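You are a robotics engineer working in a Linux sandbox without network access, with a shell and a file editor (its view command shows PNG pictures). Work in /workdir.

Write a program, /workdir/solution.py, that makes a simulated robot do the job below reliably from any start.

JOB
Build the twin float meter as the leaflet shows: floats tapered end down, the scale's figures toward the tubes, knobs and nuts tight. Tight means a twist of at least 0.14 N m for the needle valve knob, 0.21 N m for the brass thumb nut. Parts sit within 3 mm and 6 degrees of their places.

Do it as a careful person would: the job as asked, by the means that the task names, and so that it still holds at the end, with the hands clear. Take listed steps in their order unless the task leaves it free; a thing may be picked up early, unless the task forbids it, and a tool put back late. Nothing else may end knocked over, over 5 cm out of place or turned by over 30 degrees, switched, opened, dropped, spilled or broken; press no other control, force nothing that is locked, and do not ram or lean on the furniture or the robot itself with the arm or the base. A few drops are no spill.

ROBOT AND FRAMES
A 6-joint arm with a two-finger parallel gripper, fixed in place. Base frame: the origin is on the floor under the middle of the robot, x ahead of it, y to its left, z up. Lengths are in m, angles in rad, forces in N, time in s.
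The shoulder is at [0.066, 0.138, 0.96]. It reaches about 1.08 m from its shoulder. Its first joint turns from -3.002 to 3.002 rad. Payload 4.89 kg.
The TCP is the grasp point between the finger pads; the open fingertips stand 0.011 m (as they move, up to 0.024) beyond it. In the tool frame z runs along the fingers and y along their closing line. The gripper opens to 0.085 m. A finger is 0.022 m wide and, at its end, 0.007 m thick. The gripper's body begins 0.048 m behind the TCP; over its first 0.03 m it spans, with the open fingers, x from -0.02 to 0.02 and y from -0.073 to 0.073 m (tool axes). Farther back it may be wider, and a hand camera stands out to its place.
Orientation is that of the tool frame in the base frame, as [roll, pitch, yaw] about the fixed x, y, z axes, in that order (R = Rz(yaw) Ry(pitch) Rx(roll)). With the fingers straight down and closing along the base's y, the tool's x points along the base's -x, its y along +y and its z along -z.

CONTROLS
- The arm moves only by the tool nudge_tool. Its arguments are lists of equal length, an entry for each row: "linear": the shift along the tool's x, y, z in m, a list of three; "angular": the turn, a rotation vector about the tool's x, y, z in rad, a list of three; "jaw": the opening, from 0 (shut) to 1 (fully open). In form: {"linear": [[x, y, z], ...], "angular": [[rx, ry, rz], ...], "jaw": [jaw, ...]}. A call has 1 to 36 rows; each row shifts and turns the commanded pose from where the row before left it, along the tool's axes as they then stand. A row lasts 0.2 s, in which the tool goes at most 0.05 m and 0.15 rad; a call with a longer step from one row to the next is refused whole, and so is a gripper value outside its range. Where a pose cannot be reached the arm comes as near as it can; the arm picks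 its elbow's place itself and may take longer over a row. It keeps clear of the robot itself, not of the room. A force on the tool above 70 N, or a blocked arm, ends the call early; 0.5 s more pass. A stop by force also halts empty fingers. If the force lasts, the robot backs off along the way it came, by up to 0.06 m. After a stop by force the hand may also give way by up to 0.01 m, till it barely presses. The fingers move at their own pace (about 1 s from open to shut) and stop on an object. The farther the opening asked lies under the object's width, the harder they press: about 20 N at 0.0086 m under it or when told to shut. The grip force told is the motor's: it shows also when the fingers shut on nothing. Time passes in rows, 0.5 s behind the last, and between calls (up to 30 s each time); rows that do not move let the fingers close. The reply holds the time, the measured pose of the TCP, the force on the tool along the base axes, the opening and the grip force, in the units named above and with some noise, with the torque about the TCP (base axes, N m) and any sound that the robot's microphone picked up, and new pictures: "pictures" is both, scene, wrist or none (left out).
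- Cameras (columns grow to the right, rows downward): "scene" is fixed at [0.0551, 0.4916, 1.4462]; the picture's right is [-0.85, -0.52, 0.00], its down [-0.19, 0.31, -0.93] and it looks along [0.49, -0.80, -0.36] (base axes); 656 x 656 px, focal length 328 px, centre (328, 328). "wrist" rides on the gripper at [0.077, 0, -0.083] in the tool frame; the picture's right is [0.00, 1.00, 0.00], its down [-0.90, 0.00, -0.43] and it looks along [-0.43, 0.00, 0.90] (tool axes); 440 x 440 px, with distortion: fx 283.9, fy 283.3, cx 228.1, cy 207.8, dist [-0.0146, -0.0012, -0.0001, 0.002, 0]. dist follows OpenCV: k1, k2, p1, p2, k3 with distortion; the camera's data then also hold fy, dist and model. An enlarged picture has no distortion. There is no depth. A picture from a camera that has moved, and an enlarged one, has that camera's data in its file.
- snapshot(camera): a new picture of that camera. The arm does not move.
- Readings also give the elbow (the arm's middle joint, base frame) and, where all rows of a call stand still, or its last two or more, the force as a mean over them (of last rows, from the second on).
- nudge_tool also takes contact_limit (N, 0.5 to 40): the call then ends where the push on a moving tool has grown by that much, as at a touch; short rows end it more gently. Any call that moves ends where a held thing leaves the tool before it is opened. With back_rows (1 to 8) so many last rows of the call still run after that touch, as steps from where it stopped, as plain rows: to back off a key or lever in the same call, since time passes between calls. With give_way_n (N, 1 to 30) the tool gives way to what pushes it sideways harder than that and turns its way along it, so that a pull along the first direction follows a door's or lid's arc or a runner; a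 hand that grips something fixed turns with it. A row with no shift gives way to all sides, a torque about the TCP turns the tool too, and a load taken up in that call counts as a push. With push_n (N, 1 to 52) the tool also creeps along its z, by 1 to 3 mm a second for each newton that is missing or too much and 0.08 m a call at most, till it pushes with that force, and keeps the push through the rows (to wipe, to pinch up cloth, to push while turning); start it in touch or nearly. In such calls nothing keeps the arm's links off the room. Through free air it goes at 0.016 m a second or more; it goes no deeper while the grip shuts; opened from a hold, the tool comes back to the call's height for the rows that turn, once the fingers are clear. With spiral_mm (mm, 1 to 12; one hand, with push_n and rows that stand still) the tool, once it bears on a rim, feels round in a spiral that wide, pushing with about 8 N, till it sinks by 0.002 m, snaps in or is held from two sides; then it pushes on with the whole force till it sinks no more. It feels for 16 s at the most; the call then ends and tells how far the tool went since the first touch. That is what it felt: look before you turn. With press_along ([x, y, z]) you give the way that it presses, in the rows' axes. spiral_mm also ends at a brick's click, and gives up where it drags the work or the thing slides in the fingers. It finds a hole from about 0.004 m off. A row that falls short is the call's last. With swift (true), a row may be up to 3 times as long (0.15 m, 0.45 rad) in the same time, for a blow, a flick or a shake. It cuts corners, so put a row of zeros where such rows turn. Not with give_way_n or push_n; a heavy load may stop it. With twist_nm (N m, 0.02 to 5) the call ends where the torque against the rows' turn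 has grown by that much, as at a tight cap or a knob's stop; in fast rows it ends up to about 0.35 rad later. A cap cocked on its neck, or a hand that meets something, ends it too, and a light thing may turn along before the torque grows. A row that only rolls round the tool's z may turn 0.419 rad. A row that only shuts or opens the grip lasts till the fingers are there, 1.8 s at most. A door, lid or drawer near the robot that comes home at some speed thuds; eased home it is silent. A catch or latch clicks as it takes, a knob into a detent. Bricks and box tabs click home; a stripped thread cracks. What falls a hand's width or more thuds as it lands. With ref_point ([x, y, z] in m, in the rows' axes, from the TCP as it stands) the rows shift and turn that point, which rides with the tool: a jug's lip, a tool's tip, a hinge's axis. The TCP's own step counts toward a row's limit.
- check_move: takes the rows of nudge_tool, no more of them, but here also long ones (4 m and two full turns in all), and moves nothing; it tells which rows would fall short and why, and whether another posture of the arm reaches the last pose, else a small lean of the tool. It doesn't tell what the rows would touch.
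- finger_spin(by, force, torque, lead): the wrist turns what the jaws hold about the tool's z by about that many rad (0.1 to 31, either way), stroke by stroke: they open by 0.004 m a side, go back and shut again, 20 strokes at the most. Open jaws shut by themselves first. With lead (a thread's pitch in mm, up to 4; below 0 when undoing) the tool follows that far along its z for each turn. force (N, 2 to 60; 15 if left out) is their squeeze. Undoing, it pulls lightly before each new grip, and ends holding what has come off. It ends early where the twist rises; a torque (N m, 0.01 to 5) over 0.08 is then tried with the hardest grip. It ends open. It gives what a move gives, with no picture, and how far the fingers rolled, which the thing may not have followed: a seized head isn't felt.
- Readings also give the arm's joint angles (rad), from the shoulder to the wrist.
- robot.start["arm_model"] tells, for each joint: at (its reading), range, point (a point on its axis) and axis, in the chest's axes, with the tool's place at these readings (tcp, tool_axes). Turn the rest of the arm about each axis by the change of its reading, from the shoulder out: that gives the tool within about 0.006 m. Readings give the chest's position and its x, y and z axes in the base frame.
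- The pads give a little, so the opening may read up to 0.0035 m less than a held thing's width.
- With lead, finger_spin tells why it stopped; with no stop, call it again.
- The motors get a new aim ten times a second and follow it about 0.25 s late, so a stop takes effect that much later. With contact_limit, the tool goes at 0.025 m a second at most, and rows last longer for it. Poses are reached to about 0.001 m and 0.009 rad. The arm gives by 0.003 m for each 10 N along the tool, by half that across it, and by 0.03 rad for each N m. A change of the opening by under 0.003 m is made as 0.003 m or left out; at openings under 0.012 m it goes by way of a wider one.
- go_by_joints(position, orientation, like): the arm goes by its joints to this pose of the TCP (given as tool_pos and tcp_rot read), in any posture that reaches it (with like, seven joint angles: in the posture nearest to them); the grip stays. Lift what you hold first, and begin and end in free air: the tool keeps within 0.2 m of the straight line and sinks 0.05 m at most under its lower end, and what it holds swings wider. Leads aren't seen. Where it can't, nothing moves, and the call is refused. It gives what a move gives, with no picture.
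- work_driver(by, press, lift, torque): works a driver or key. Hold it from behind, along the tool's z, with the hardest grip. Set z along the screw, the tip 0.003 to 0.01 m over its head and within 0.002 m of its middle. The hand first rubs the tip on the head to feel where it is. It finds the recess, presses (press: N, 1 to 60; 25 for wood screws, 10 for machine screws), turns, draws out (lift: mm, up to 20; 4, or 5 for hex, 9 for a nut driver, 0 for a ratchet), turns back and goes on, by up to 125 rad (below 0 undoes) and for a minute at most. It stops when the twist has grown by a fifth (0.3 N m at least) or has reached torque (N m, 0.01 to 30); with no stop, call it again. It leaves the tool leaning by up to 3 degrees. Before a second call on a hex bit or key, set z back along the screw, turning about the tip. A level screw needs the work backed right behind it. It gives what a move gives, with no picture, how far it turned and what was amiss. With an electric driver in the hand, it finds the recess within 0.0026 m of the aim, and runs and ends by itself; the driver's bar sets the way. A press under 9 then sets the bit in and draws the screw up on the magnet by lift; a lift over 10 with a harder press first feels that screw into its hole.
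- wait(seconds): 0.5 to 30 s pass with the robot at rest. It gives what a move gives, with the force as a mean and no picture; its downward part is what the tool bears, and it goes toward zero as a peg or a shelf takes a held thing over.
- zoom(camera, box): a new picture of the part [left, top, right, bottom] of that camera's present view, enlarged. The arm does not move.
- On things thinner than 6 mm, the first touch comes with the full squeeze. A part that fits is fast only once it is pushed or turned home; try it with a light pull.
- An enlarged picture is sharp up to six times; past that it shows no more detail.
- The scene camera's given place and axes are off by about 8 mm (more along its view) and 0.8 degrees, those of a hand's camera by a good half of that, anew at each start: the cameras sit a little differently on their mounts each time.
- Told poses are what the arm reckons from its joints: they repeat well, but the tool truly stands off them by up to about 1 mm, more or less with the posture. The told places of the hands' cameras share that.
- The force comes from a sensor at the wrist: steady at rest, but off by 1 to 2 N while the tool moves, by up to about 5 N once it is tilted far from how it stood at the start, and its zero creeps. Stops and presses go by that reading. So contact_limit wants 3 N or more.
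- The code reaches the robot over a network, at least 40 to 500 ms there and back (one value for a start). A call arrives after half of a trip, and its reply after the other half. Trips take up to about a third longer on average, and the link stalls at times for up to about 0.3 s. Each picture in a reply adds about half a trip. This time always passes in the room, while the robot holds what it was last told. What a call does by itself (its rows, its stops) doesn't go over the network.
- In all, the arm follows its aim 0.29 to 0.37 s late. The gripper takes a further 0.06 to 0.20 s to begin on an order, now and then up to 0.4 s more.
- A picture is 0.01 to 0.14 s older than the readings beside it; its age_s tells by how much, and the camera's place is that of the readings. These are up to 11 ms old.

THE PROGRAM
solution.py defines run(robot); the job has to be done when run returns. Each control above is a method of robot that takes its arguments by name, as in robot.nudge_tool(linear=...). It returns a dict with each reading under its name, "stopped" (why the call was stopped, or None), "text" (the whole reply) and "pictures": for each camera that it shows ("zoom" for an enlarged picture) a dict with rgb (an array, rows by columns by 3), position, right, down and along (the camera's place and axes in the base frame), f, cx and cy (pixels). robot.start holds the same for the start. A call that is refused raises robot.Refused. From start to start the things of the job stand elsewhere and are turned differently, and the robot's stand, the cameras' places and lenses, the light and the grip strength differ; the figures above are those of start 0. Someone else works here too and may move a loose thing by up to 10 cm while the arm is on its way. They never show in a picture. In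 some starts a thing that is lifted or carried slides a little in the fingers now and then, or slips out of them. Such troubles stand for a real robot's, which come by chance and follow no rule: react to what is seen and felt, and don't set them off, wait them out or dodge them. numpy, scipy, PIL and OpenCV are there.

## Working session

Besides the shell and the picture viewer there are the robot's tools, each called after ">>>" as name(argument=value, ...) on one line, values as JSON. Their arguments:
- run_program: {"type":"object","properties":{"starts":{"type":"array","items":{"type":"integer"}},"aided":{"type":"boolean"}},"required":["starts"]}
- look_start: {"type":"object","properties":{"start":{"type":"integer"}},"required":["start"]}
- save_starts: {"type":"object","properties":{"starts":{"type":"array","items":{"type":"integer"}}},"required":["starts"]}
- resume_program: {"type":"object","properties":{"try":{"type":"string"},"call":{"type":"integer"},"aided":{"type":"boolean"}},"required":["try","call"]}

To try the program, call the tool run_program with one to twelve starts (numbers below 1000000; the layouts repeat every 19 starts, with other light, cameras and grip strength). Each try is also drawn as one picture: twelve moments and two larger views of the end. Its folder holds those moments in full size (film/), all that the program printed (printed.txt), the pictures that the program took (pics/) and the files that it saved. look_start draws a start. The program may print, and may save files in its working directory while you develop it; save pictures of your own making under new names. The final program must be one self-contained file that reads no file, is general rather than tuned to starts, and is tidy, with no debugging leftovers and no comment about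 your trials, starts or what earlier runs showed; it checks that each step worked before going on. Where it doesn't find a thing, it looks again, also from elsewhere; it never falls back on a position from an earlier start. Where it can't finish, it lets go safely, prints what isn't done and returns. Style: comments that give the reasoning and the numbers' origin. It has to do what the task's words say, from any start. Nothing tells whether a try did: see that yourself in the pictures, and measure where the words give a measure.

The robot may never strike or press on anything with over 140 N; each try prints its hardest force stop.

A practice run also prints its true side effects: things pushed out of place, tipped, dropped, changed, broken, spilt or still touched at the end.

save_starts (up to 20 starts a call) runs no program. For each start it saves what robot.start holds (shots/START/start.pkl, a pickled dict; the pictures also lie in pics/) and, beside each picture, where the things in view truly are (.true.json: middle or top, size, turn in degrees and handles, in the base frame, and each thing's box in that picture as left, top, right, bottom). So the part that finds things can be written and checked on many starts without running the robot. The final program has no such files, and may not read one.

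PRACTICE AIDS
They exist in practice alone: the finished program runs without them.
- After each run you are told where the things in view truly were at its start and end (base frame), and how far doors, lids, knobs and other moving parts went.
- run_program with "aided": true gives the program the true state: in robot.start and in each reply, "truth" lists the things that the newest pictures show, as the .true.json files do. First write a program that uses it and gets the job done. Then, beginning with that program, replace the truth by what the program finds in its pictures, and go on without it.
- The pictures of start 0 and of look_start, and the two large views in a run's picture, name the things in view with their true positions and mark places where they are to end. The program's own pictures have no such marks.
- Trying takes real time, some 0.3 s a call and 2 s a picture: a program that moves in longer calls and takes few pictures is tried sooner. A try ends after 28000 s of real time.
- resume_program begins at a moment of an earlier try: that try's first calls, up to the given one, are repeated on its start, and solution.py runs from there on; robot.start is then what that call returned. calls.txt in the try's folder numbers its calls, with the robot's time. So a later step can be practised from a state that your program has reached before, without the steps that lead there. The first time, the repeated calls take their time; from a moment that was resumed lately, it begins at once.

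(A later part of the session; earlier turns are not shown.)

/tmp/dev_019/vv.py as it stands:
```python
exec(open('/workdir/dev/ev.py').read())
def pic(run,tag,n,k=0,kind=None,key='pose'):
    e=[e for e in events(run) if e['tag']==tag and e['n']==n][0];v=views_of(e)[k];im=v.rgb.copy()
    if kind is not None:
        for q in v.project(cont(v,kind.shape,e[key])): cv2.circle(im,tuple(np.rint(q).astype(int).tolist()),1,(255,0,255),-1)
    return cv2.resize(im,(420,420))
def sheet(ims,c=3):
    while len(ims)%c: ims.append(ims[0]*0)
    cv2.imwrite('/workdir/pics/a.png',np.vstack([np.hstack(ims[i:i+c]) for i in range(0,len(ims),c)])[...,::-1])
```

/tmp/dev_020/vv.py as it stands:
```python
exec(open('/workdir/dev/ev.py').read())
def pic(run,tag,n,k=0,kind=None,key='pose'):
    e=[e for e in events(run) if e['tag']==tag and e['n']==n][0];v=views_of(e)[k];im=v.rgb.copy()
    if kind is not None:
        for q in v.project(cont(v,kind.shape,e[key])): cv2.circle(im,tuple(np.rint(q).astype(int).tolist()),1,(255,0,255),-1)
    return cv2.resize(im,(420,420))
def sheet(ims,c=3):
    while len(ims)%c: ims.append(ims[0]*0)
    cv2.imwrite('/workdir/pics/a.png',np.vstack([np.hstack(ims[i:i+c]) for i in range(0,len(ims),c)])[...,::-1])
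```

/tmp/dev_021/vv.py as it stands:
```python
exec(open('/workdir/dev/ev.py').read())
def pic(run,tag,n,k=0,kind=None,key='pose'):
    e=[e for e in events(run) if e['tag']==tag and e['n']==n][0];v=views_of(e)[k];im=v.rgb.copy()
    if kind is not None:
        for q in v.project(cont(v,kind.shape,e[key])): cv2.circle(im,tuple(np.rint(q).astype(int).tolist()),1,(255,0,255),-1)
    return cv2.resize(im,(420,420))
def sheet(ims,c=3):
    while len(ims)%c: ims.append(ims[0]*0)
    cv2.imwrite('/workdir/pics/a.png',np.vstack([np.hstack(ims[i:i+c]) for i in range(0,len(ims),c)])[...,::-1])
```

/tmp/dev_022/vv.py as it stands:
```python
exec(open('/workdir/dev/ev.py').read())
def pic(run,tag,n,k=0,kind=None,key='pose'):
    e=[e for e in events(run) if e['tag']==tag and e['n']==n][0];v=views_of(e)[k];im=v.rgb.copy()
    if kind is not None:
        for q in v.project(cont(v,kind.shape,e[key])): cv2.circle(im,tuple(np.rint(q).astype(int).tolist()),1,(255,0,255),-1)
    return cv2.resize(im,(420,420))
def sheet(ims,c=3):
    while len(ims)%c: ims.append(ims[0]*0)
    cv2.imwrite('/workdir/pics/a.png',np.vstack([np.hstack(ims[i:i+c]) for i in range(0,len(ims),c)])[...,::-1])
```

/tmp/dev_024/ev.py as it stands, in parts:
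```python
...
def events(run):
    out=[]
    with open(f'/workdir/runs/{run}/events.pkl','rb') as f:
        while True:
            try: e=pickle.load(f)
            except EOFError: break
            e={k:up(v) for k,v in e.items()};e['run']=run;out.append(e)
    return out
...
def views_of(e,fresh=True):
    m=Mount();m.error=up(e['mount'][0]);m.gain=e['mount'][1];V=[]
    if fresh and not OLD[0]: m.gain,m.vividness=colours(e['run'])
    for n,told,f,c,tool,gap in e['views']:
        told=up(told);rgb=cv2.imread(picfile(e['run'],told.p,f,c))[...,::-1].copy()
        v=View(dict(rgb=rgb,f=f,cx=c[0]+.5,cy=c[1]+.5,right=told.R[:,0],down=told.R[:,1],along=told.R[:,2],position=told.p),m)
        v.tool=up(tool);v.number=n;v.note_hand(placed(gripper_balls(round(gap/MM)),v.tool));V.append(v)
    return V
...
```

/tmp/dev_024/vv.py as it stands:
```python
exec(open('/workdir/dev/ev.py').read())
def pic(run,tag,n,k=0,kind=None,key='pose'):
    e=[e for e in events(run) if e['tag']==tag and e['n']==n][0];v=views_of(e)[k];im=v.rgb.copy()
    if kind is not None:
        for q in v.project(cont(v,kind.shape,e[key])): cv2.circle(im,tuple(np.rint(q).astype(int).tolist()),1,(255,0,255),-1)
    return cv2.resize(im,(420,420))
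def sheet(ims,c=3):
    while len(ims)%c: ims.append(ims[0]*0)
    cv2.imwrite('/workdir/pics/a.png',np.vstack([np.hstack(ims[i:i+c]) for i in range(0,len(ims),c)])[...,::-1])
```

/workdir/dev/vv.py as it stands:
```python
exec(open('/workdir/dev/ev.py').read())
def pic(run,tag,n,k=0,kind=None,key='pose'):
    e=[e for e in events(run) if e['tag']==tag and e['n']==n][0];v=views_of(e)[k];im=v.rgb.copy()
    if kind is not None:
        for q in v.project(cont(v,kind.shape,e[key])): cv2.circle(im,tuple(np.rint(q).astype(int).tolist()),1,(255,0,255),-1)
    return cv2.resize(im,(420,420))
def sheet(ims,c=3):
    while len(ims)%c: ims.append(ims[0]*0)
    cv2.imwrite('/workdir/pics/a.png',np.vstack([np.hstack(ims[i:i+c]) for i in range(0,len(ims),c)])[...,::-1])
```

```bash
cd /workdir; cat dev/x_dbg.py; for s in 204 213; do echo == $s; grep -E "TROUBLE|FOUND|FAILED|FITTED|plan|slot above|shove" runs/025_start$s/log.txt | cut -c1-150 | head -60; done
```

```text
import pickle, traceback, time
SPY=[None];CAP=[3600]
def say(*a):
    with open('log.txt','a') as f: print(f'{SPY[0].clock:6.0f} {SPY[0].n:4d}' if SPY[0] else '',*a,file=f)
def mm(v): return np.round(np.asarray(v)/MM,1).tolist()
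def heard(arm): return [l for l in arm.reply['text'].split('\n') if 'heard' in l]
def show(f,bench): return f"{f.kind.name} q{f.quality:.2f} c{f.cover:.2f} s{f.spill:.2f} e{f.support:.2f} n{f.points} at {np.round(bench.local(f.middle)/MM).tolist()} tilt {np.degrees(angle(f.pose.axis,EZ)):.0f}"
def _pk(x): return ('pose',x.p,x.R) if isinstance(x,Pose) else x
def keep(tag,world,views=(),**k):
    d=dict(tag=tag,n=SPY[0].n,tool=_pk(world.arm.pose),gap=world.arm.gap,held=world.held and world.held.name,in_hand=_pk(world.in_hand),
      things=[(t.name,'tube' if t.shape is TUBE_TRAY else '',_pk(t.pose),getattr(t,'on_base',None) is not None) for t in [world.base]+world.things+world.parts if t.pose is not None],
      views=[(v.number,_pk(v.told),v.f,v.centre,_pk(v.tool),v.gap) for v in views],mount=views and (_pk(views[0].mount.error),views[0].mount.gain),**{a:_pk(b) for a,b in k.items()})
    with open('events.pkl','ab') as f: pickle.dump(d,f)
class Spy:
    def __init__(s,robot):
        s.r=robot;s.start=robot.start;s.Refused=robot.Refused;s.T={};s.upd(robot.start);s.n=0;s.clock=0;SPY[0]=s
    def upd(s,r):
        for t in r.get('truth',[]) or []:
            for k in list(s.T):
                if k[0]==t['name'] and (np.linalg.norm(np.subtract(k[1],t['centre']))<0.02 or not any(w in k[0] for w in('knob','nut'))): del s.T[k]
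            s.T[(t['name'],tuple(t['centre']))]=t
        s.last=r.get('truth') or []
    def __getattr__(s,n):
        def call(**k):
            if s.clock>CAP[0]: raise RuntimeError('time cap')
            r=getattr(s.r,n)(**k);s.n+=1;s.clock=r.get('clock') or s.clock
            if 'truth' in r: s.upd(r)
            h=[l for l in r['text'].split('\n') if 'heard' in l]
            if h: say('HEARD',h)
            if r.get('stopped') and 'contact_limit' not in k and 'twist_nm' not in k: say('STOPPED',r['stopped'])
            return r
        return call
_zoom=Eyes.zoom
def zoom(self,target,span):
    v=_zoom(self,target,span);v.number=SPY[0].n;v.tool=self.arm.pose;v.gap=self.arm.gap;return v
Eyes.zoom=zoom
_sort=Finder.sort_out
def sort_out(self,views):
    keep('survey',self.world,views=views,bench=self.bench,outline=self.outline);_sort(self,views)
Finder.sort_out=sort_out
def report(job):
    T=list(SPY[0].T.values())
    for p in [job.world.base]+job.world.things+job.world.parts:
        if p.pose is None: say('MISSING',p.name);continue
        c=[t for t in T if p.name in t['name']]
        if c:
            t=min(c,key=lambda t:np.linalg.norm(t['centre']-p.middle));e=(p.middle-t['centre'])[:2 if not isinstance(p,Part) else 3]
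            tl=np.degrees(angle(p.pose.axis,EZ))
            say('found',p.name,mm(e),round(tl),t['tilt'],'WRONG' if np.linalg.norm(e)>0.003 or abs(tl-t['tilt'])>9 else '')
def nut_truth(job):
    if not SPY[0].T: return
    job.finder.eyes.zoom(job.world.base.pose((0,0,0.15)),0.3)
    say('truth',[(t['name'].split()[-1],round(mm(job.world.base.pose.local(t['centre']))[0]),t['foot_top_z'],t['tilt'],t['yaw']) for t in SPY[0].last if any(w in t['name'] for w in('nut','head','stop'))])
def finale(job):
    w=job.world;say('DONE',len(job.fitted),'cpu',round(time.process_time()))
    if w.base.pose is not None and w.held is None:
        try:
            for az in (0.5,-0.5): v=job.finder.eyes.look(w.base.pose([0,0,0.1]),0.25,job.finder.front+az,0.9,0.4);keep('final',w,views=[v])
        except Trouble as e: say(e)
        for t in SPY[0].last: say('end',t['name'],mm(w.base.pose.local(t['centre'])),t['foot_top_z'],t['tilt'])
_run=run
def run(robot):
    try: _run(robot)
    except Exception: say(traceback.format_exc());print(traceback.format_exc()[-600:])
== 204
   209  102 plan seat 0.52 grip [-0.0, -4.6, 93.2] 10 slant 10
   231  111 TROUBLE dropped on purpose []
   252  121 FOUND ([75.0, -144.0, 16.0], 90) true [([74.0, -145.0, 16.0], 90, 18)]
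   283  126 shove [-18.1, 8.5, 0.0] [-0.7, -0.2, -0.2] [-0.4 -0.3 -0.4]
   296  133 FOUND ([57.0, -149.0, 2.0], 90) true [([55.0, -149.0, 2.0], 90, 11)]
   296  133 plan 3 8.52 grip [0.0, 14.9, 84.1] 70 slant 20
   415  201 slot above 0.9
   574  316 FOUND None true [([-1.0, -19.0, 76.0], 0, 180)]
   574  316 FAILED scale plate the scale plate wasn't found
   574  316 plan seat 0.53 grip [0.0, 4.6, 93.2] 10 slant 10
   600  328 TROUBLE dropped on purpose []
   664  374 FOUND ([137.0, -108.0, 12.0], 86) true [([136.0, -108.0, 13.0], 86, 66)]
   664  374 plan 0 4.27 grip [0.0, 9.7, 98.1] 50 slant 36
   747  419 slot above 14.7
   829  474 slot above 14.5
   915  532 slot above 0.3
   927  539 FOUND ([272.0, 72.0, 56.0], 1) true [([270.0, 71.0, 56.0], 0, 176)]
   927  539 plan seat 0.53 grip [0.0, 4.6, 93.2] 10 slant 11
  1114  658 TROUBLE the arm was stopped on its way: stopped in row 2: the force on the tool changed by as much as was asked; the commanded pose now li
  1208  720 slot above 14.3
  1302  783 slot above 14.2
  1368  828 FOUND ([146.0, -25.0, 27.0], 83) true [([144.0, -25.0, 28.0], 83, 112)]
  1368  828 plan 0 4.81 grip [0.0, 8.2, 62.8] 60 slant 23
  1423  849 slot above 14.1
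  1502  903 slot above 14.5
  1560  941 slot above 14.6
  1617  979 slot above 14.4
  1675 1017 slot above 14.7
  1677 1018 TROUBLE it doesn't go into its place []
  1720 1041 slot above 13.9
  1755 1063 slot above 15.1
  1781 1077 slot above 15.3
  1824 1091 FOUND ([0.0, -119.0, 2.0], 90) true [([-1.0, -120.0, 2.0], 90, 83)]
  1867 1096 shove [-48.3, -12.9, 0.0] [-3.0, -5.6, -0.1] [-0.3  0.6 -0.4]
  1890 1105 FOUND ([-35.0, -128.0, 2.0], 90) true [([-36.0, -129.0, 2.0], 90, 84)]
  1890 1105 plan 4 7.46 grip [0.0, 13.5, 25.0] 90 slant 0
  1952 1130 FOUND ([21.0, -159.0, 2.0], 90) true [([20.0, -161.0, 2.0], 90, 90)]
  1952 1130 plan 0 8.03 grip [0.0, 15.7, 87.0] 60 slant 30
  1998 1148 slot above 0.1
  2010 1155 FOUND ([273.0, 70.0, 56.0], 1) true [([272.0, 70.0, 56.0], 0, -5)]
  2010 1155 plan seat 0.53 grip [0.0, 4.6, 93.2] 10 slant 11
  2040 1166 TROUBLE the arm was stopped on its way: stopped in row 2: the force on the tool changed by as much as was asked; the commanded pose now li
  2071 1184 slot above 14.8
  2094 1195 slot above 14.5
    self.fit_part(step);say('FITTED',truth_of(p.name,w.base.pose))
== 213
   260  114 plan seat 0.52 grip [-0.0, -4.6, 93.2] 10 slant 10
   294  126 TROUBLE dropped on purpose []
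   369  172 FOUND ([96.0, -155.0, 46.0], 82) true [([97.0, -155.0, 47.0], 82, -8)]
   395  178 shove [-49.8, 4.5, 0.0] [0.1, -0.6, 0.3] [-0.1 -0.8  0. ]
   414  187 FOUND ([55.0, -155.0, 40.0], 90) true [([56.0, -155.0, 40.0], 90, 94)]
   436  193 shove [-14.1, 14.2, 0.0] [0.3, -0.5, 0.6] [-0.7 -2.1 -0.3]
   460  204 FOUND ([52.0, -110.0, 2.0], 90) true [([52.0, -110.0, 2.0], 90, -87)]
   487  209 shove [-41.0, -28.6, 0.0] [-0.5, -0.9, 0.9] [-0.2 -1.4  3.6]
   500  216 FOUND ([19.0, -135.0, 2.0], 90) true [([20.0, -134.0, 2.0], 90, -87)]
   500  216 plan 2 9.98 grip [0.0, 15.1, 88.0] 70 slant 20
   563  240 slot above 0.5
   757  363 FOUND None true [([1.0, -18.0, 76.0], 0, 0)]
   757  363 FAILED scale plate the scale plate wasn't found
   757  363 plan seat 0.52 grip [0.0, 4.6, 93.2] 10 slant 10
   798  375 TROUBLE dropped on purpose []
   821  385 FOUND ([-59.0, -119.0, 8.0], 82) true [([-59.0, -119.0, 9.0], 82, 0)]
   821  385 plan 0 5.22 grip [0.0, 9.5, 63.6] 60 slant 22
   857  397 TROUBLE the arm was stopped on its way: stopped in row 13: the held thing left the tool; the commanded pose is now the measured one []
   930  440 FOUND ([178.0, -66.0, 19.0], 82) true [([178.0, -67.0, 20.0], 82, 23)]
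   930  440 plan 0 4.1 grip [0.0, 7.8, 101.7] 50 slant 32
  1006  470 slot above 2.6
  1018  476 FOUND ([278.0, 15.0, 56.0], 0) true [([277.0, 15.0, 56.0], 0, 172)]
  1018  476 plan seat 0.52 grip [0.0, 4.6, 93.2] 10 slant 10
  1053  489 TROUBLE the arm was stopped on its way: stopped in row 2: the force on the tool changed by as much as was asked; the commanded pose now li
  1097  512 slot above -0.4
  1110  519 FOUND ([277.0, 15.0, 56.0], 0) true [([277.0, 15.0, 56.0], 0, 172)]
  1110  519 plan seat 0.52 grip [0.0, 4.6, 93.2] 10 slant 10
  1144  530 TROUBLE the arm was stopped on its way: stopped in row 2: the force on the tool changed by as much as was asked; the commanded pose now li
  1178  546 slot above -0.0
  1191  553 FOUND ([277.0, 15.0, 56.0], 1) true [([277.0, 15.0, 56.0], 0, 172)]
  1191  553 plan seat 0.52 grip [0.0, 4.6, 93.2] 10 slant 10
  1224  564 TROUBLE the arm was stopped on its way: stopped in row 2: the force on the tool changed by as much as was asked; the commanded pose now li
  1269  587 slot above -0.1
  1282  594 FOUND ([277.0, 15.0, 56.0], 1) true [([277.0, 15.0, 56.0], 0, 173)]
  1282  594 plan seat 0.52 grip [0.0, 4.6, 93.2] 10 slant 11
  1316  605 TROUBLE the arm was stopped on its way: stopped in row 2: the force on the tool changed by as much as was asked; the commanded pose now li
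  1340  615 slot above 14.8
  1374  629 slot above -0.1
  1386  636 FOUND ([277.0, 15.0, 56.0], 0) true [([278.0, 15.0, 56.0], 0, 172)]
  1386  636 plan seat 0.52 grip [0.0, 4.6, 93.2] 10 slant 10
  1416  646 TROUBLE the arm was stopped on its way: stopped in row 10: the held thing left the tool; the commanded pose is now the measured one ['hear
  1460  664 FOUND ([-33.0, -107.0, 20.0], 66) true [([-33.0, -107.0, 22.0], 67, 180)]
  1460  664 plan seat 2.93 grip [0.0, 7.8, 74.5] 60 slant 6
  1502  679 TROUBLE the arm was stopped on its way: stopped in row 2: the force on the tool changed by as much as was asked; the commanded pose now li
  1533  694 slot above 0.4
  1548  702 FOUND ([277.0, 15.0, 56.0], 0) true [([277.0, 15.0, 56.0], 0, 173)]
  1548  702 plan seat 0.52 grip [0.0, 4.6, 93.2] 10 slant 10
  1581  713 TROUBLE the arm was stopped on its way: stopped in row 2: the force on the tool changed by as much as was asked; the commanded pose now li
  1613  728 slot above -0.1
  1626  735 FOUND ([276.0, 13.0, 56.0], 3) true [([277.0, 13.0, 56.0], 3, 172)]
  1626  735 plan seat 0.56 grip [0.0, 4.6, 93.2] 10 slant 13
  1659  746 TROUBLE the arm was stopped on its way: stopped in row 2: the force on the tool changed by as much as was asked; the commanded pose now li
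  1685  757 slot above -0.1
  1698  764 FOUND ([277.0, 14.0, 56.0], 0) true [([276.0, 15.0, 56.0], 0, 173)]
  1698  764 plan seat 0.52 grip [0.0, 4.6, 93.2] 10 slant 10
  1731  775 TROUBLE the arm was stopped on its way: stopped in row 2: the force on the tool changed by as much as was asked; the commanded pose now li
  1763  790 slot above -0.2
  1769  793 FAILED splash guard the arm was stopped on its way: stopped in row 2: the force on the tool changed by as much as was asked; the commanded
```

```bash
cd /workdir; sed -n '/^   664  374 plan/,/^   927 /p' runs/025_start204/log.txt | grep -v "  lower" | cut -c1-200 | head -70; grep "found tray" runs/02[3-5]_start*/log.txt | cut -c1-120; ls runs/025_start204 | head; tail -40 runs/025_start204/printed.txt | cut -c1-250
```

```text
   664  374 plan 0 4.27 grip [0.0, 9.7, 98.1] 50 slant 36
   676  376 hover splash guard q1.38 c0.94 s0.01 e0.44 n98 at [137.0, -109.0, 12.0] tilt 86 [-0.2, 0.6, 0.0]
   682  379 touch down True [-0.2, 0.2, -4.6] 1.7 [ 1.3  0.  -0.8]
   686  381 shut 79.9 19.6 [ 1.1  0.2 -1.5]
   695  384 inhand 0.73 93 0.73 True [0.2, -0.6, 0.5] [-0.1 -0.4  0. ] gap 79.9
   705  389 feel [0.0, 0.0, 0.0] above 6.1 off [-0.3, -0.6, 6.1]
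   710  393 feel [0.3, -0.3, 0.0] above 6.6 off [0.6, 0.6, 6.7]
   716  397 feel [-0.3, 0.3, -0.0] above 6.2 off [0.4, 0.1, 6.3]
   721  401 feel [0.6, -0.7, 0.0] above 6.1 off [0.2, -0.8, 6.1]
   726  405 feel [-0.6, 0.7, -0.0] above 6.6 off [-0.9, 0.6, 6.7]
   732  409 feel [0.1, -0.2, 0.0] above 6.2 off [0.9, -0.6, 6.3]
   737  413 feel [-0.1, 0.2, -0.0] above 6.1 off [-1.1, 0.5, 6.1]
   742  416 feel [0.9, -1.0, 0.0] above -0.2 off [1.3, -1.7, -0.1]
   744  417 slot end False [40.0, 1.3, 10.0] [ 2.5 -2.1  1.6]
   746  418 righted True [ 1.8 -1.6  2.4] [ 0.26  0.24 -0.04] [-0.7, 2.3, 14.8]
   747  419 slot above 14.7
   754  423 inhand 0.75 93 0.75 True [-0.0, 0.0, 0.3] [-0.  -0.3 -0.1] gap 79.9
   765  428 feel [0.0, 0.0, 0.0] above 6.0 off [-0.1, -0.3, 5.9]
   770  432 feel [0.3, -0.3, 0.0] above 6.1 off [0.8, -0.3, 6.1]
   775  436 feel [-0.3, 0.3, -0.0] above 6.5 off [-0.7, 0.7, 6.5]
   781  440 feel [0.6, -0.7, 0.0] above 6.1 off [-0.2, -1.2, 6.0]
   786  444 feel [-0.6, 0.7, -0.0] above 6.1 off [-0.2, 0.5, 6.1]
   792  448 feel [0.1, -0.2, 0.0] above 6.4 off [0.6, -0.6, 6.4]
   797  452 feel [-0.1, 0.2, -0.0] above 6.1 off [-1.1, 0.2, 6.0]
   802  456 feel [0.9, -1.0, 0.0] above 5.6 off [1.7, -0.8, 5.6]
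   808  460 feel [-0.9, 1.0, -0.0] above 6.4 off [-0.3, 1.0, 6.4]
   814  464 feel [0.5, -0.5, 0.0] above 6.4 off [-0.1, -0.2, 6.3]
   819  468 feel [-0.5, 0.5, -0.0] above 6.3 off [-0.6, 0.4, 6.3]
   824  471 feel [1.2, -1.4, 0.0] above -0.4 off [1.6, -1.5, -0.4]
   826  472 slot end False [40.0, 1.8, 10.0] [ 2.3 -1.4  1.3]
   828  473 righted True [ 2.3 -0.4  6.2] [ 0.52  0.06 -0.01] [0.3, 2.5, 14.8]
   829  474 slot above 14.5
   836  478 inhand 0.35 93 0.75 False [2.2, -0.2, 2.5] [ 0.1 -0.  -0.1] gap 79.9
   838  480 inhand 0.75 94 0.75 True [0.2, 0.2, -0.0] [0. 0. 0.] gap 79.9
   848  485 feel [0.0, 0.0, 0.0] above 5.9 off [-1.0, -0.2, 5.9]
   854  489 feel [0.3, -0.3, 0.0] above 5.9 off [-0.2, -0.3, 5.9]
   859  493 feel [-0.3, 0.3, -0.0] above 6.1 off [1.1, 0.3, 6.2]
   865  497 feel [0.6, -0.7, 0.0] above 6.0 off [-0.1, -0.7, 6.0]
   870  501 feel [-0.6, 0.7, -0.0] above 6.1 off [-0.9, 0.7, 6.1]
   875  505 feel [0.1, -0.2, 0.0] above 6.1 off [-0.1, -0.5, 6.1]
   881  509 feel [-0.1, 0.2, -0.0] above 6.1 off [0.5, -0.6, 6.2]
   886  513 feel [0.9, -1.0, 0.0] above 6.1 off [0.2, 0.0, 6.1]
   892  517 feel [-0.9, 1.0, -0.0] above 6.0 off [-0.6, 0.7, 6.0]
   897  521 feel [0.5, -0.5, 0.0] above 5.9 off [0.3, -0.4, 5.9]
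   903  525 feel [-0.5, 0.5, -0.0] above 6.3 off [0.5, 1.2, 6.4]
   907  528 feel [1.2, -1.4, 0.0] above -0.2 off [0.8, -2.2, -0.2]
   909  529 slot end False [40.0, 1.8, 10.0] [ 2.3 -1.9  1.5]
   912  530 righted False [ 1.3 -2.1  1.8] [0.32 0.36 0.01] [1.0, 2.4, 10.2]
   915  532 slot above 0.3
   927  539 inspect 2 ['splash guard q1.55 c0.93 s0.00 e0.63 n167 at [272.0, 71.0, 56.0] tilt 1', 'head block q0.34 c0.00 s0.00 e0.34 n120 at [261.0, 192.0, 68.0] tilt 76']
runs/025_start204/log.txt:   209  102 found tray [-2.0, -0.9] 0 0 
runs/025_start204/log.txt:   209  102 found tray [-1.2, -0.8] 0 0 
runs/025_start208/log.txt:   219  104 found tray [-0.1, 0.6] 0 0 
runs/025_start208/log.txt:   219  104 found tray [-0.2, 0.4] 0 0 
runs/025_start213/log.txt:   260  114 found tray [-0.9, 0.9] 0 0 
runs/025_start213/log.txt:   260  114 found tray [0.0, 0.8] 0 0 
runs/025_start216/log.txt:   235  104 found tray [-0.9, 0.5] 0 0 
runs/025_start216/log.txt:   235  104 found tray [-1.2, 0.5] 0 0 
runs/025_start222/log.txt:   235  104 found tray [-1.5, 1.2] 0 0 
runs/025_start222/log.txt:   235  104 found tray [0.2, 1.9] 0 0 
runs/025_start226/log.txt:   289  118 found tray [-0.4, -0.5] 0 0 
runs/025_start226/log.txt:   289  118 found tray [0.4, -0.8] 0 0 
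calls.txt
events.pkl
film
film.png
log.txt
pics
printed.txt
solution.py
scale plate: dropped on purpose
splash guard: dropped on purpose
splash guard: the arm was stopped on its way: stopped in row 2: the force on the tool changed by as much as was asked; the commanded pose now lies on the row's line, as far along as the tool got
splash guard: it doesn't go into its place
splash guard: the arm was stopped on its way: stopped in row 2: the force on the tool changed by as much as was asked; the commanded pose now lies on the row's line, as far along as the tool got
     ~~~~~~~~~~~~~~~~~^^
  File "solution.py", line 2256, in look_in_hand
    view = self.eyes.zoom(was(shape.middle), shape.size + 0.012)
  File "solution.py", line 2797, in zoom
    v=_zoom(self,target,span);v.number=SPY[0].n;v.tool=self.arm.pose;v.gap=self.arm.gap;return v
  File "solution.py", line 1676, in zoom
    reply = self.world.robot.zoom(camera="wrist", box=[column - half, row - half, column + half, row + half])
  File "solution.py", line 2787, in call
    if s.clock>CAP[0]: raise RuntimeError('time cap')
                       ^^^^^^^^^^^^^^^^^^^^^^^^^^^^^^
RuntimeError: time cap
```

```bash
cd /workdir; sed -n '/^  1450  663 FOUND/,/^  1553 /p' runs/025_start222/log.txt | cut -c1-200 | head -30; cat > /tmp/a1.py <<'E'
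exec(open('/workdir/dev/vv.py').read())
ims=[]
for run,lo in (('025_start222',660),('025_start222',725)):
    e=[e for e in events(run) if e['tag']=='inspect' and e['n']>lo][0]
    print(run,e['n'])
    ims+=[cv2.resize(v.rgb,(440,440)) for v in views_of(e)][:2]
sheet(ims,2)
E
OMP_NUM_THREADS=1 python3 /tmp/a1.py
```

```text
  1450  663 FOUND ([86.0, -131.0, 10.0], 90) true [([86.0, -130.0, 10.0], 90, 76)]
  1489  667 reach stop [-0.2, -0.5, 6.3] [-0.3 -0.8  2.1]
  1490  668 reach stop [-0.3, -0.5, 6.3] [ 0.3 -0.9  1.5]
  1490  668 TROUBLE the fingers met something on the way down []
  1504  675 inspect 2 ['splash guard q1.66 c0.95 s0.02 e0.73 n203 at [85.0, -133.0, 9.0] tilt 90', 'head block q0.42 c0.23 s0.08 e0.27 n160 at [131.0, -178.0, 46.0] tilt 74']
  1504  675 FOUND ([85.0, -132.0, 9.0], 90) true [([86.0, -132.0, 10.0], 90, 76)]
  1538  679 reach stop [0.3, -0.8, 6.3] [ 0.4 -0.7  2. ]
  1540  680 reach stop [0.3, -0.7, 6.3] [ 0.3 -0.5  1.6]
  1540  680 TROUBLE the fingers met something on the way down []
  1553  687 inspect 2 ['splash guard q1.66 c0.95 s0.02 e0.73 n203 at [85.0, -134.0, 10.0] tilt 90', 'head block q0.00 c0.00 s0.00 e0.03 n8 at [86.0, -244.0, 29.0] tilt 95']
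025_start222 663
025_start222 729
```

View /workdir/pics/a.png

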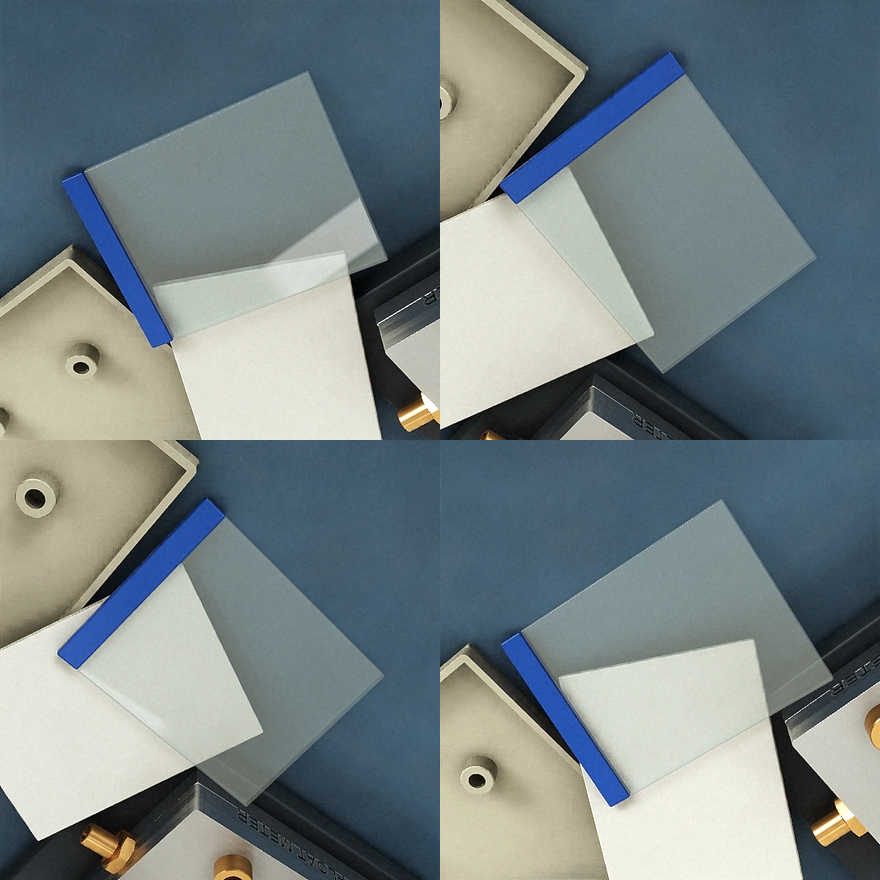

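```bash
cd /workdir/dev; for f in z1 z3 z5 y3 y4; do echo "--- $f"; cat $f.py; done; cat lib.py; cat p30_vision.py
```

```text
--- z1
# random flat plates: can the planner get them home?
import sys;A=sys.argv[1:];sys.argv=['x'];exec(open('dev/u3.py').read())
def say(*a): pass
rng=np.random.default_rng(int(A[0]))
for s in map(int,A[1:]):
  w,f,h=fullworld(s)
  for st in STEPS[:10]:
    part=min((p for p in w.parts if p.kind is st.kind and p.on_base is None),key=lambda p:0);part.on_base=st.end
  w.move_base(w.base.pose)
  for st in STEPS[10:12]:
    part=[p for p in w.parts if p.kind is st.kind][0];home=part.pose;seat=Seat([st.kind],st.release,w.base,st.depth);kind=st.kind
    for trial in range(3):
      while 1:
        t=rng.uniform(0,1);c=home.p*t+(1-t)*w.base.pose.p+np.r_[rng.normal(0,0.05,2),0]
        Q=turn(rng.uniform(0,6.28)*EZ)@turn(rng.choice([-1,1])*np.pi/2*EX)
        part.pose=None;ob=w.obstacles()
        pose=bedded(kind,Pose(c-Q@kind.shape.middle,Q),ob.tops)
        if abs(pose.R[2,1])>0.93 and pose(kind.shape.middle)[2]<0.775 and f.margin(pose(kind.shape.middle))>0.02: break
      part.pose=facing(w,[],kind,pose) if kind is GUARD else pose
      line=f'{s} {kind.name[:6]} at {np.round(f.bench.local(part.middle)/MM).tolist()} up{-part.pose.R[2,1]:.2f}:';t0=time.time()
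      for r in range(6):
        so=h.stopovers(part)
        useful=list(itertools.takewhile(lambda s: np.linalg.norm(s.pose.p - part.pose.p) > 0.03 or angle(s.pose.axis, part.pose.axis) > 0.4, so))
        for goal,limit in [(seat,6)]+[(x,np.inf) for x in useful]+[(seat,np.inf)]:
            m=plan_move(w,part,goal.pose,limit)
            if m.take is not None: break
        else:
            sh=plan_shove(w,part,f.margin)
            if sh is None: line+=' STUCK';break
            d=(sh[1].p-sh[0].p);d=d*(1-5*MM/np.linalg.norm(d));part.pose=None;ob=w.obstacles()
            pose=part.pose=bedded(kind,pose.shifted(d),ob.tops);line+=f' shove{np.linalg.norm(d)/MM:.0f}';continue
        nm='seat' if goal is seat else ('front' if goal.carrier is w.base else 'holder' if goal.carrier else 'flat')
        line+=f' {nm}({m.cost:.1f} z{m.grip.tool.p[2]/MM:.0f} L{np.degrees(angle(m.grip.tool.axis,-EZ)):.0f} b{m.grip.bearing/MM:.0f})'
        if goal is seat: break
        pose=part.pose=facing(w,[],kind,goal.pose) if kind is GUARD else goal.pose
      else: line+=' LOOP'
      print(line,f't{time.time()-t0:.0f}',flush=True)
    part.on_base=st.end;w.move_base(w.base.pose)
--- z3
exec(open('/workdir/dev/vv.py').read())
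def say(*a): pass
CASES=[]
for f in sorted(glob.glob('/workdir/runs/*/events.pkl')):
    run=f.split('/')[-2]
    try: A=events(run)
    except Exception as e: continue
    for i,e in enumerate(A):
        if e['tag']!='survey' or 'outline' not in e or any(t[0]=='narrow float' for t in e['things']): continue
        hv=[x for x in A[i:] if x['tag']=='hover' and x['part']=='narrow float']
        first=not any(x['tag']=='survey' for x in A[:i])
        if run=='021_start101': p=world_of(e).base.pose(np.array([-338,-189,11])*MM)
        elif hv and (first or hv[0]['n']-e['n']<30): p=hv[0]['pose'](NARROW_FLOAT.shape.middle)
        else: continue
        try: V=views_of(e)
        except Exception as x: continue
        w=world_of(e);plan=Plan(e['bench']((0,0.05,0)),0.6,3*MM);on=np.zeros(plan.places.shape[:2],np.uint8)
        cv2.fillConvexPoly(on,np.rint((e['outline']-plan.corner)/plan.cell).astype(np.int32),1);on=cv2.dilate(on,np.ones((5,5)))
        # the other parts are known by then
        later=[x for x in A[i:] if x['tag']=='hover']
        if first and later: w=world_of(later[0]);w.parts=[q for q in w.parts if q.kind is not NARROW_FLOAT]
        ev=Evidence(V,w.standing());M={}
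        for nm,paint,h in (('b',BLACK,10),('s',SILVER,20),('s6',SILVER,8)):
            votes=np.array([plan.draw(v,ev.votes(v,paint),0.74+h*MM) for v in V]);M[nm]=np.maximum(votes,0).sum(0)/np.maximum(np.abs(votes).sum(0),1.5)*on
        CASES.append((run,e['n'],plan.places,p,M));print(run,e['n'],flush=True)
pickle.dump(CASES,open('/tmp/black.pkl','wb'))
--- z5
exec(open('/workdir/dev/z4.py').read().split("if __name__")[0])
import io
for run in sys.argv[1:]:
    ev=events(run);log=open(f'runs/{run}/log.txt').read().split('\n');res=[]
    for e in ev:
        if e['tag']!='hover' or KINDS[e['part']].plate: continue
        old=[l for l in log if ' plan ' in l and int(l.split()[1])<e['n']][-1].split(None,2)[2]
        if float(old.split()[2])<2.0: continue
        w=world_of(e);f=Finder.__new__(Finder);f.world=w;f.bench=w.base.pose;f.eyes=Eyes(w)
        f.outline=np.float32(w.base.pose([(-0.55,-0.27,0),(0.55,-0.27,0),(0.55,0.4,0),(-0.55,0.4,0)])[:,:2])
        h=Hands(w,f);kind=KINDS[e['part']]
        p=min((p for p in w.parts if p.kind is kind and p.on_base is None),key=lambda p:np.linalg.norm(p.pose.p-e['pose'].p))
        done=sum(q.on_base is not None for q in w.parts);step=STEPS[done] if STEPS[done].kind is kind else [s for s in STEPS if s.kind is kind][0]
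        f.find_base=lambda:None;h.pick=lambda *a:None;h.deliver=lambda g:None;h.shove=lambda p:print('SHOVE')
        print(run[-4:],kind.name,'| OLD',old,'| NEW',end=' ');h.advance(p,Seat([kind],step.release,w.base,step.depth))
--- y3
exec(open('/workdir/dev/vv.py').read())
ims=[]
for a in sys.argv[1:]:
    run,n=a.split(':');e=[e for e in events(run) if e['tag']=='inspect' and e['n']==int(n)][0]
    w=world_of(e);w.attitude=w.base.pose.R;V=views_of(e);k=KINDS[e['kinds'][0]]
    f=recognise(w,Evidence(V,w.standing()),k,e['place']);print(a,show(f,w.base.pose))
    for v in V[-2:]:
        im=v.rgb.copy()
        for q in v.project(cont(v,k.shape,f.pose)): cv2.circle(im,tuple(np.rint(q).astype(int).tolist()),1,(255,0,255),-1)
        ims.append(cv2.resize(im,(420,420)))
sheet(ims,4)
--- y4
exec(open('/workdir/dev/vv.py').read())
def say(*a): print('    ',*a,flush=True)
for a in sys.argv[1:]:
    run,n,name=a.split(':');e=[e for e in events(run) if e['tag']=='survey' and (n=='' or e['n']==int(n))][0]
    w=world_of(e);w.attitude=w.base.pose.R;k={'s':SCALE,'g':GUARD}[name];w.parts=[p for p in w.parts if p.kind is not k]+[Part(k)]
    f=Finder.__new__(Finder);f.world=w;f.bench=e['bench'];f.outline=e['outline'];t0=time.time()
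    print(a,[mm(f.bench.local(h.pose.p)) for h in w.holders if k in h.kinds]);list(f.likely_places(views_of(e),k.paint));print('    ',round(time.time()-t0,1))
import glob,pickle,sys,time
for _p in sorted(glob.glob('/workdir/dev/p[0-9][0-9]_*.py')): exec(compile(open(_p).read(),_p,'exec'))
exec(open('/workdir/dev/x_dbg.py').read())
exec(open('/workdir/dev/data.py').read())
KINDS={s.kind.name:s.kind for s in STEPS}
def say(*a): print(*a)
def keep(*a,**k): pass


# ------------------------------------------------------------------ pictures

FAINT = 0.006  # the faintest edge, in tone per pixel: about twice what grain gives


class View:
    """A picture without distortion, and where its camera stood.

    The camera's frame has x to the picture's right, y down and z along the view. The mount is
    shared by all views of one camera.
    """
    SECTORS = 8

    def __init__(self, picture, mount):
        self.rgb, self.mount = picture["rgb"], mount
        self.f, self.centre = picture["f"], np.array([picture["cx"], picture["cy"]]) - 0.5
        u, _, vt = np.linalg.svd(np.c_[picture["right"], picture["down"], picture["along"]])
        self.told = Pose(picture["position"], u @ vt)
        self.side = self.rgb.shape[0]
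        # A root evens out the contrast between dark and bright parts of the picture.
        self.tone = cv2.GaussianBlur((self.rgb.astype(np.float32) / 255 + 0.03) ** 0.7, (0, 0), 0.8)
        self.hand_depth = np.full(self.rgb.shape[:2], np.inf, np.float32)
        self.hsv = None

    def likeness(self, paint):
        """How much each pixel looks like the paint, from 0 to 1."""
        if self.hsv is None:
            balanced = cv2.GaussianBlur(self.rgb * (self.mount.gain / 255).astype(np.float32), (0, 0), 1.2)
            self.hsv = cv2.cvtColor(balanced, cv2.COLOR_RGB2HSV)
            self.hsv[..., 0] = (self.hsv[..., 0] + 60) % 360 - 60
            self.hsv[..., 1] = 1 - np.abs(1 - self.hsv[..., 1]) ** self.mount.vividness
        # The median drops the thin seams in which two other colours mix to this one.
        return cv2.medianBlur(paint.likeness(self.hsv), 5)

    def edge_maps(self):
        """For step edges and dark lines, and for each sector of their normal: where they are, 0 to 255."""
        dx, dy = (cv2.Sobel(self.tone, -1, *order, scale=1 / 8) for order in ((1, 0), (0, 1)))
        strength, grey = np.sqrt((dx ** 2 + dy ** 2).sum(2)) + 1e-6, self.tone.mean(2)
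        crest = (strength / cv2.dilate(strength, np.ones((5, 5)))) ** 4 * np.minimum(strength / (4 * FAINT), 1)
        maps = np.zeros((2, self.SECTORS, *grey.shape), np.uint8)
        for k in range(self.SECTORS):
            x, y, _ = heading(np.pi * k / self.SECTORS).tolist()
            beside = [cv2.warpAffine(grey, np.array([[1, 0, s * x], [0, 1, s * y]]), grey.shape,
                                     borderMode=cv2.BORDER_REPLICATE) for s in (-2, 2)]
            step = crest * (((x * dx + y * dy) ** 2).sum(2) / strength ** 2) ** 4
            line = np.clip((np.minimum(*beside) - grey - FAINT) / (4 * FAINT), 0, 1)
            for kind, found in ((STEP_EDGE, step), (DARK_LINE, line)):
                maps[kind, k] = 255 * cv2.GaussianBlur(cv2.dilate(found, np.ones((3, 3))), (0, 0), 1)
        return maps

    def outline(self, points):
        """The convex outline of points in the picture, in sixteenths of a pixel."""
        return cv2.convexHull(np.rint(16 * np.clip(self.project(points), -5e4, 5e4)).astype(np.int32))

    def note_hand(self, balls):
        """Marks how far off the hand is wherever it is in the picture."""
        depth, pixels = self.camera.local(balls[:, :3])[:, 2], self.project(balls[:, :3])
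        radii = (1.7 * MM + 2.5 * balls[:, 3]) * self.f / np.maximum(depth, 0.01)
        inside = (depth > 0.03) & (np.abs(pixels - self.side / 2).max(1) < self.side / 2 + radii)
        for k in sorted(np.flatnonzero(inside), key=lambda k: -depth[k]):
            cv2.circle(self.hand_depth, np.rint(pixels[k]).astype(int).tolist(), int(radii[k]) + 1, float(depth[k]), -1)

    @property
    def camera(self):
        return self.told @ self.mount.error

    def project(self, points):
        q = self.camera.local(points)
        return self.centre + self.f * q[..., :2] / np.maximum(q[..., 2:], 0.005)

    def scale(self, point):
        """Pixels per metre at a point."""
        return self.f / max(self.camera.local(point)[2], 0.005)

    def shows(self, points, border=2):
        """Which points fall inside the picture and aren't behind the gripper."""
        pixels = self.project(points)
        inside = ((pixels > border) & (pixels < self.side - 1 - border)).all(-1)
        at = np.clip(np.rint(pixels), 0, self.side - 1).astype(int)
        depth = self.camera.local(points)[..., 2]
        return inside & (depth > 0.01) & (depth < self.hand_depth[at[..., 1], at[..., 0]])

    def sample(self, image, pixels):
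        pixels = np.asarray(pixels, np.float32)
        return cv2.remap(image, pixels[..., 0], pixels[..., 1], cv2.INTER_LINEAR, borderMode=cv2.BORDER_REPLICATE)


class Mount:
    """What is learnt about a camera: how it sits against its told place, and what makes its colours true."""

    def __init__(self):
        self.error, self.gain, self.vividness = Pose(), np.ones(3), 1.0


def seen_contour(view, shape, pose, others=()):
    """The shape's contour in the outer frame, less what the other (shape, pose) pairs hide."""
    eye = view.camera.p
    contour = shape.contour(pose.local(eye)).placed(pose)
    contour = contour[view.shows(contour.points)]
    for other, place in others:
        for solid in other.opaque:
            contour = contour[~blocked(contour.points, eye, solid, place, skin=-0.5 * MM)]
    return contour


class Match:
    """For each point of a contour, the picture's edge that lies across it within reach (m)."""

    def __init__(self, view, contour, reach):
        self.view, self.points = view, contour.points
        pixels = view.project(contour.points)
        along = unit(view.project(contour.points + 1e-4 * contour.tangents) - pixels)
        self.normals = np.c_[-along[:, 1], along[:, 0]]
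        self.scale = view.scale(contour.points.mean(0))
        span = max(reach * self.scale, 2.0)
        steps = np.arange(-int(span) - 3, int(span) + 4)
        across = pixels[:, None] + steps[:, None] * self.normals[:, None]
        tone = sum(view.sample(view.tone, across + s * along[:, None]) for s in (-2, 0, 2)) / 3
        step = np.linalg.norm(tone[:, 3:-1] - tone[:, 1:-3], axis=2) / 2
        grey = tone.mean(2)
        line = (np.minimum(grey[:, :-4], grey[:, 4:]) - grey[:, 2:-2]) / 1.5
        response = np.where((contour.kinds == DARK_LINE)[:, None], line, step)
        left, middle, right = response[:, :-2], response[:, 1:-1], response[:, 2:]
        offsets = steps[3:-3]
        peak = (middle >= left) & (middle > right) & (middle > FAINT)
        merit = peak * np.maximum(middle, 0) ** 0.5 * np.exp(-(offsets / span) ** 2)
        rows, best = np.arange(len(pixels)), merit.argmax(1)
        a, b, c = left[rows, best], middle[rows, best], right[rows, best]
        found = merit[rows, best] > 0
        self.offsets = found * (offsets[best] + np.clip(0.5 * (a - c) / np.minimum(a - 2 * b + c, -1e-9), -1, 1))
        self.strength = found * np.clip(b / (4 * FAINT), 0, 1)

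    def weights(self, spread):
        """Weights that fade for edges farther off than the spread (m)."""
        return self.strength / (1 + (self.offsets / max(spread * self.scale, 0.6)) ** 2) ** 2

    def slopes(self, about):
        """How each offset (m) shrinks with a shift and a turn of the contour about a point."""
        camera = self.view.camera
        q = camera.local(self.points)
        n = self.normals
        push = np.c_[n, -(n * q[:, :2]).sum(1) / q[:, 2]] @ camera.R.T * (self.view.f / self.scale / q[:, 2:])
        return np.c_[push, np.cross(self.points - about, push)]


class Fit:
    """Moves a pose till the shape's contour lies on the pictures' edges.

    `reaches` (mm) narrow from round to round; before them, each picture is searched as far as
    `search` (mm) for where the contour fits as a whole. `stiffness` ties the shifts and turns
    along `axes` to the first pose, each worth so many edge points (turns as if on a 10 mm
    arm). Told places are off by up to 1 mm with the posture, so each view keeps a small shift of
    its own, in `slack`. `support` is the share of the contour that lies on edges.
    """
    LEVER = np.array([1, 1, 1, 0.01, 0.01, 0.01]) ** 2
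    SLACK_STIFFNESS = 3.0

    def __init__(self, views, shape, pose, reaches, stiffness=(0, 0, 0, 0, 0, 0), others=(), search=0, axes=np.eye(3)):
        self.views, self.shape, self.others, self.first = views, shape, others, pose
        self.pose, self.slack, self.support, self.points = pose, np.zeros((len(views), 3)), 0.0, 0
        both = np.kron(np.eye(2), axes)
        self.ties = np.eye(6 + 3 * len(views)) * (self.SLACK_STIFFNESS if len(views) > 1 else 1e4)
        self.ties[:6, :6] = both * (stiffness * self.LEVER) @ both.T
        if search:
            self.slack += [self.search(view, search * MM) for view in views]
        for reach in reaches:
            self.step(reach * MM)

    def search(self, view, reach):
        contour, middle = seen_contour(view, self.shape, self.pose, self.others), self.pose(self.shape.middle)
        if len(contour.points) < 6:
            return np.zeros(3)
        span = int(min(reach * view.scale(middle), 80)) + 1
        pixels = view.project(contour.points)
        along = view.project(contour.points + 1e-4 * contour.tangents) - pixels
        sectors = np.rint(np.arctan2(along[:, 0], -along[:, 1]) / np.pi * view.SECTORS).astype(int) % view.SECTORS
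        maps, total = np.pad(view.edge_maps, [(0, 0), (0, 0), (span, span), (span, span)]), 0.0
        for kind, sector, (column, row) in zip(contour.kinds, sectors, np.rint(pixels).astype(int)):
            total = total + maps[kind, sector, row:row + 2 * span + 1, column:column + 2 * span + 1].astype(np.float32)
        # Of two places that fit alike, the nearer wins.
        away = np.indices(total.shape)[::-1] - span
        best = (total * (1 - 0.15 * (away ** 2).sum(0) / span ** 2)).argmax()
        return view.camera.R[:, :2] @ away.reshape(2, -1)[:, best] / view.scale(middle)

    def step(self, reach):
        middle, count = self.pose(self.shape.middle), len(self.views)
        gone = np.r_[middle - self.first(self.shape.middle), turn_vector(self.pose.R @ self.first.R.T),
                     self.slack.ravel()]
        normal, pull = self.ties + 0.1 * np.diag(np.r_[self.LEVER, np.ones(3 * count)]), -self.ties @ gone
        supports = [[0.0]]
        for k, view in enumerate(self.views):
            contour = seen_contour(view, self.shape, self.pose.shifted(self.slack[k]), self.others)
            if len(contour.points) >= 6:
                match = Match(view, contour, reach)
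                weights, slopes = match.weights(reach / 2), match.slopes(middle + self.slack[k])
                slopes = np.c_[slopes, np.kron(np.eye(count)[k], slopes[:, :3])]
                normal += slopes.T @ (slopes * weights[:, None])
                pull += slopes.T @ (weights * match.offsets / match.scale)
                supports.append(match.weights(0.35 * MM))
        step = np.linalg.solve(normal, pull)
        self.pose = self.pose.turned(step[3:6], middle).shifted(step[:3])
        self.slack = self.slack + step[6:].reshape(-1, 3)
        supports = np.concatenate(supports)
        self.support, self.points = float(supports.mean()), len(supports)


class Plan:
    """A square grid over a level plane, on which pictures are redrawn as if seen from above."""

    def __init__(self, middle, half, cell):
        self.cell, self.corner = cell, np.asarray(middle[:2]) - half
        count = round(2 * half / cell)
        self.places = self.corner + cell * np.dstack(np.meshgrid(np.arange(count), np.arange(count)))

    def at(self, height):
        return np.dstack([self.places, np.full(self.places.shape[:2], height)])

    def draw(self, view, image, height, unseen=0.0):
        points = self.at(height)
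        drawn = view.sample(image.astype(np.float32), view.project(points))
        drawn[~view.shows(points)] = unseen
        return drawn

    def find(self, drawn, pattern, yaws):
        """Where a pattern fits best, as (likeness, x, y, yaw); it lists rectangles (x0, x1, y0, y1, value)."""
        best = (-np.inf,)
        half = int(np.hypot(*np.abs([r[:4] for r in pattern]).reshape(-1, 2, 2).max((0, 2))) * MM / self.cell) + 1
        around = np.dstack(np.meshgrid(*[np.arange(-half, half + 1)] * 2)) * self.cell / MM
        for yaw in yaws:
            x, y = np.moveaxis(around @ turn(yaw * EZ)[:2, :2], -1, 0)
            kernel = np.zeros(x.shape, np.float32)
            for x0, x1, y0, y1, value in pattern:
                kernel[(x > x0) & (x < x1) & (y > y0) & (y < y1)] = value
            # The light and the dark part of the pattern count the same.
            kernel /= np.where(kernel > 0, kernel[kernel > 0].sum(), -kernel[kernel < 0].sum())
            response = cv2.filter2D(drawn, -1, kernel, borderType=cv2.BORDER_CONSTANT)
            _, likeness, _, (column, row) = cv2.minMaxLoc(response)
            best = max(best, (likeness, *self.places[row, column], yaw))
        return best
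```

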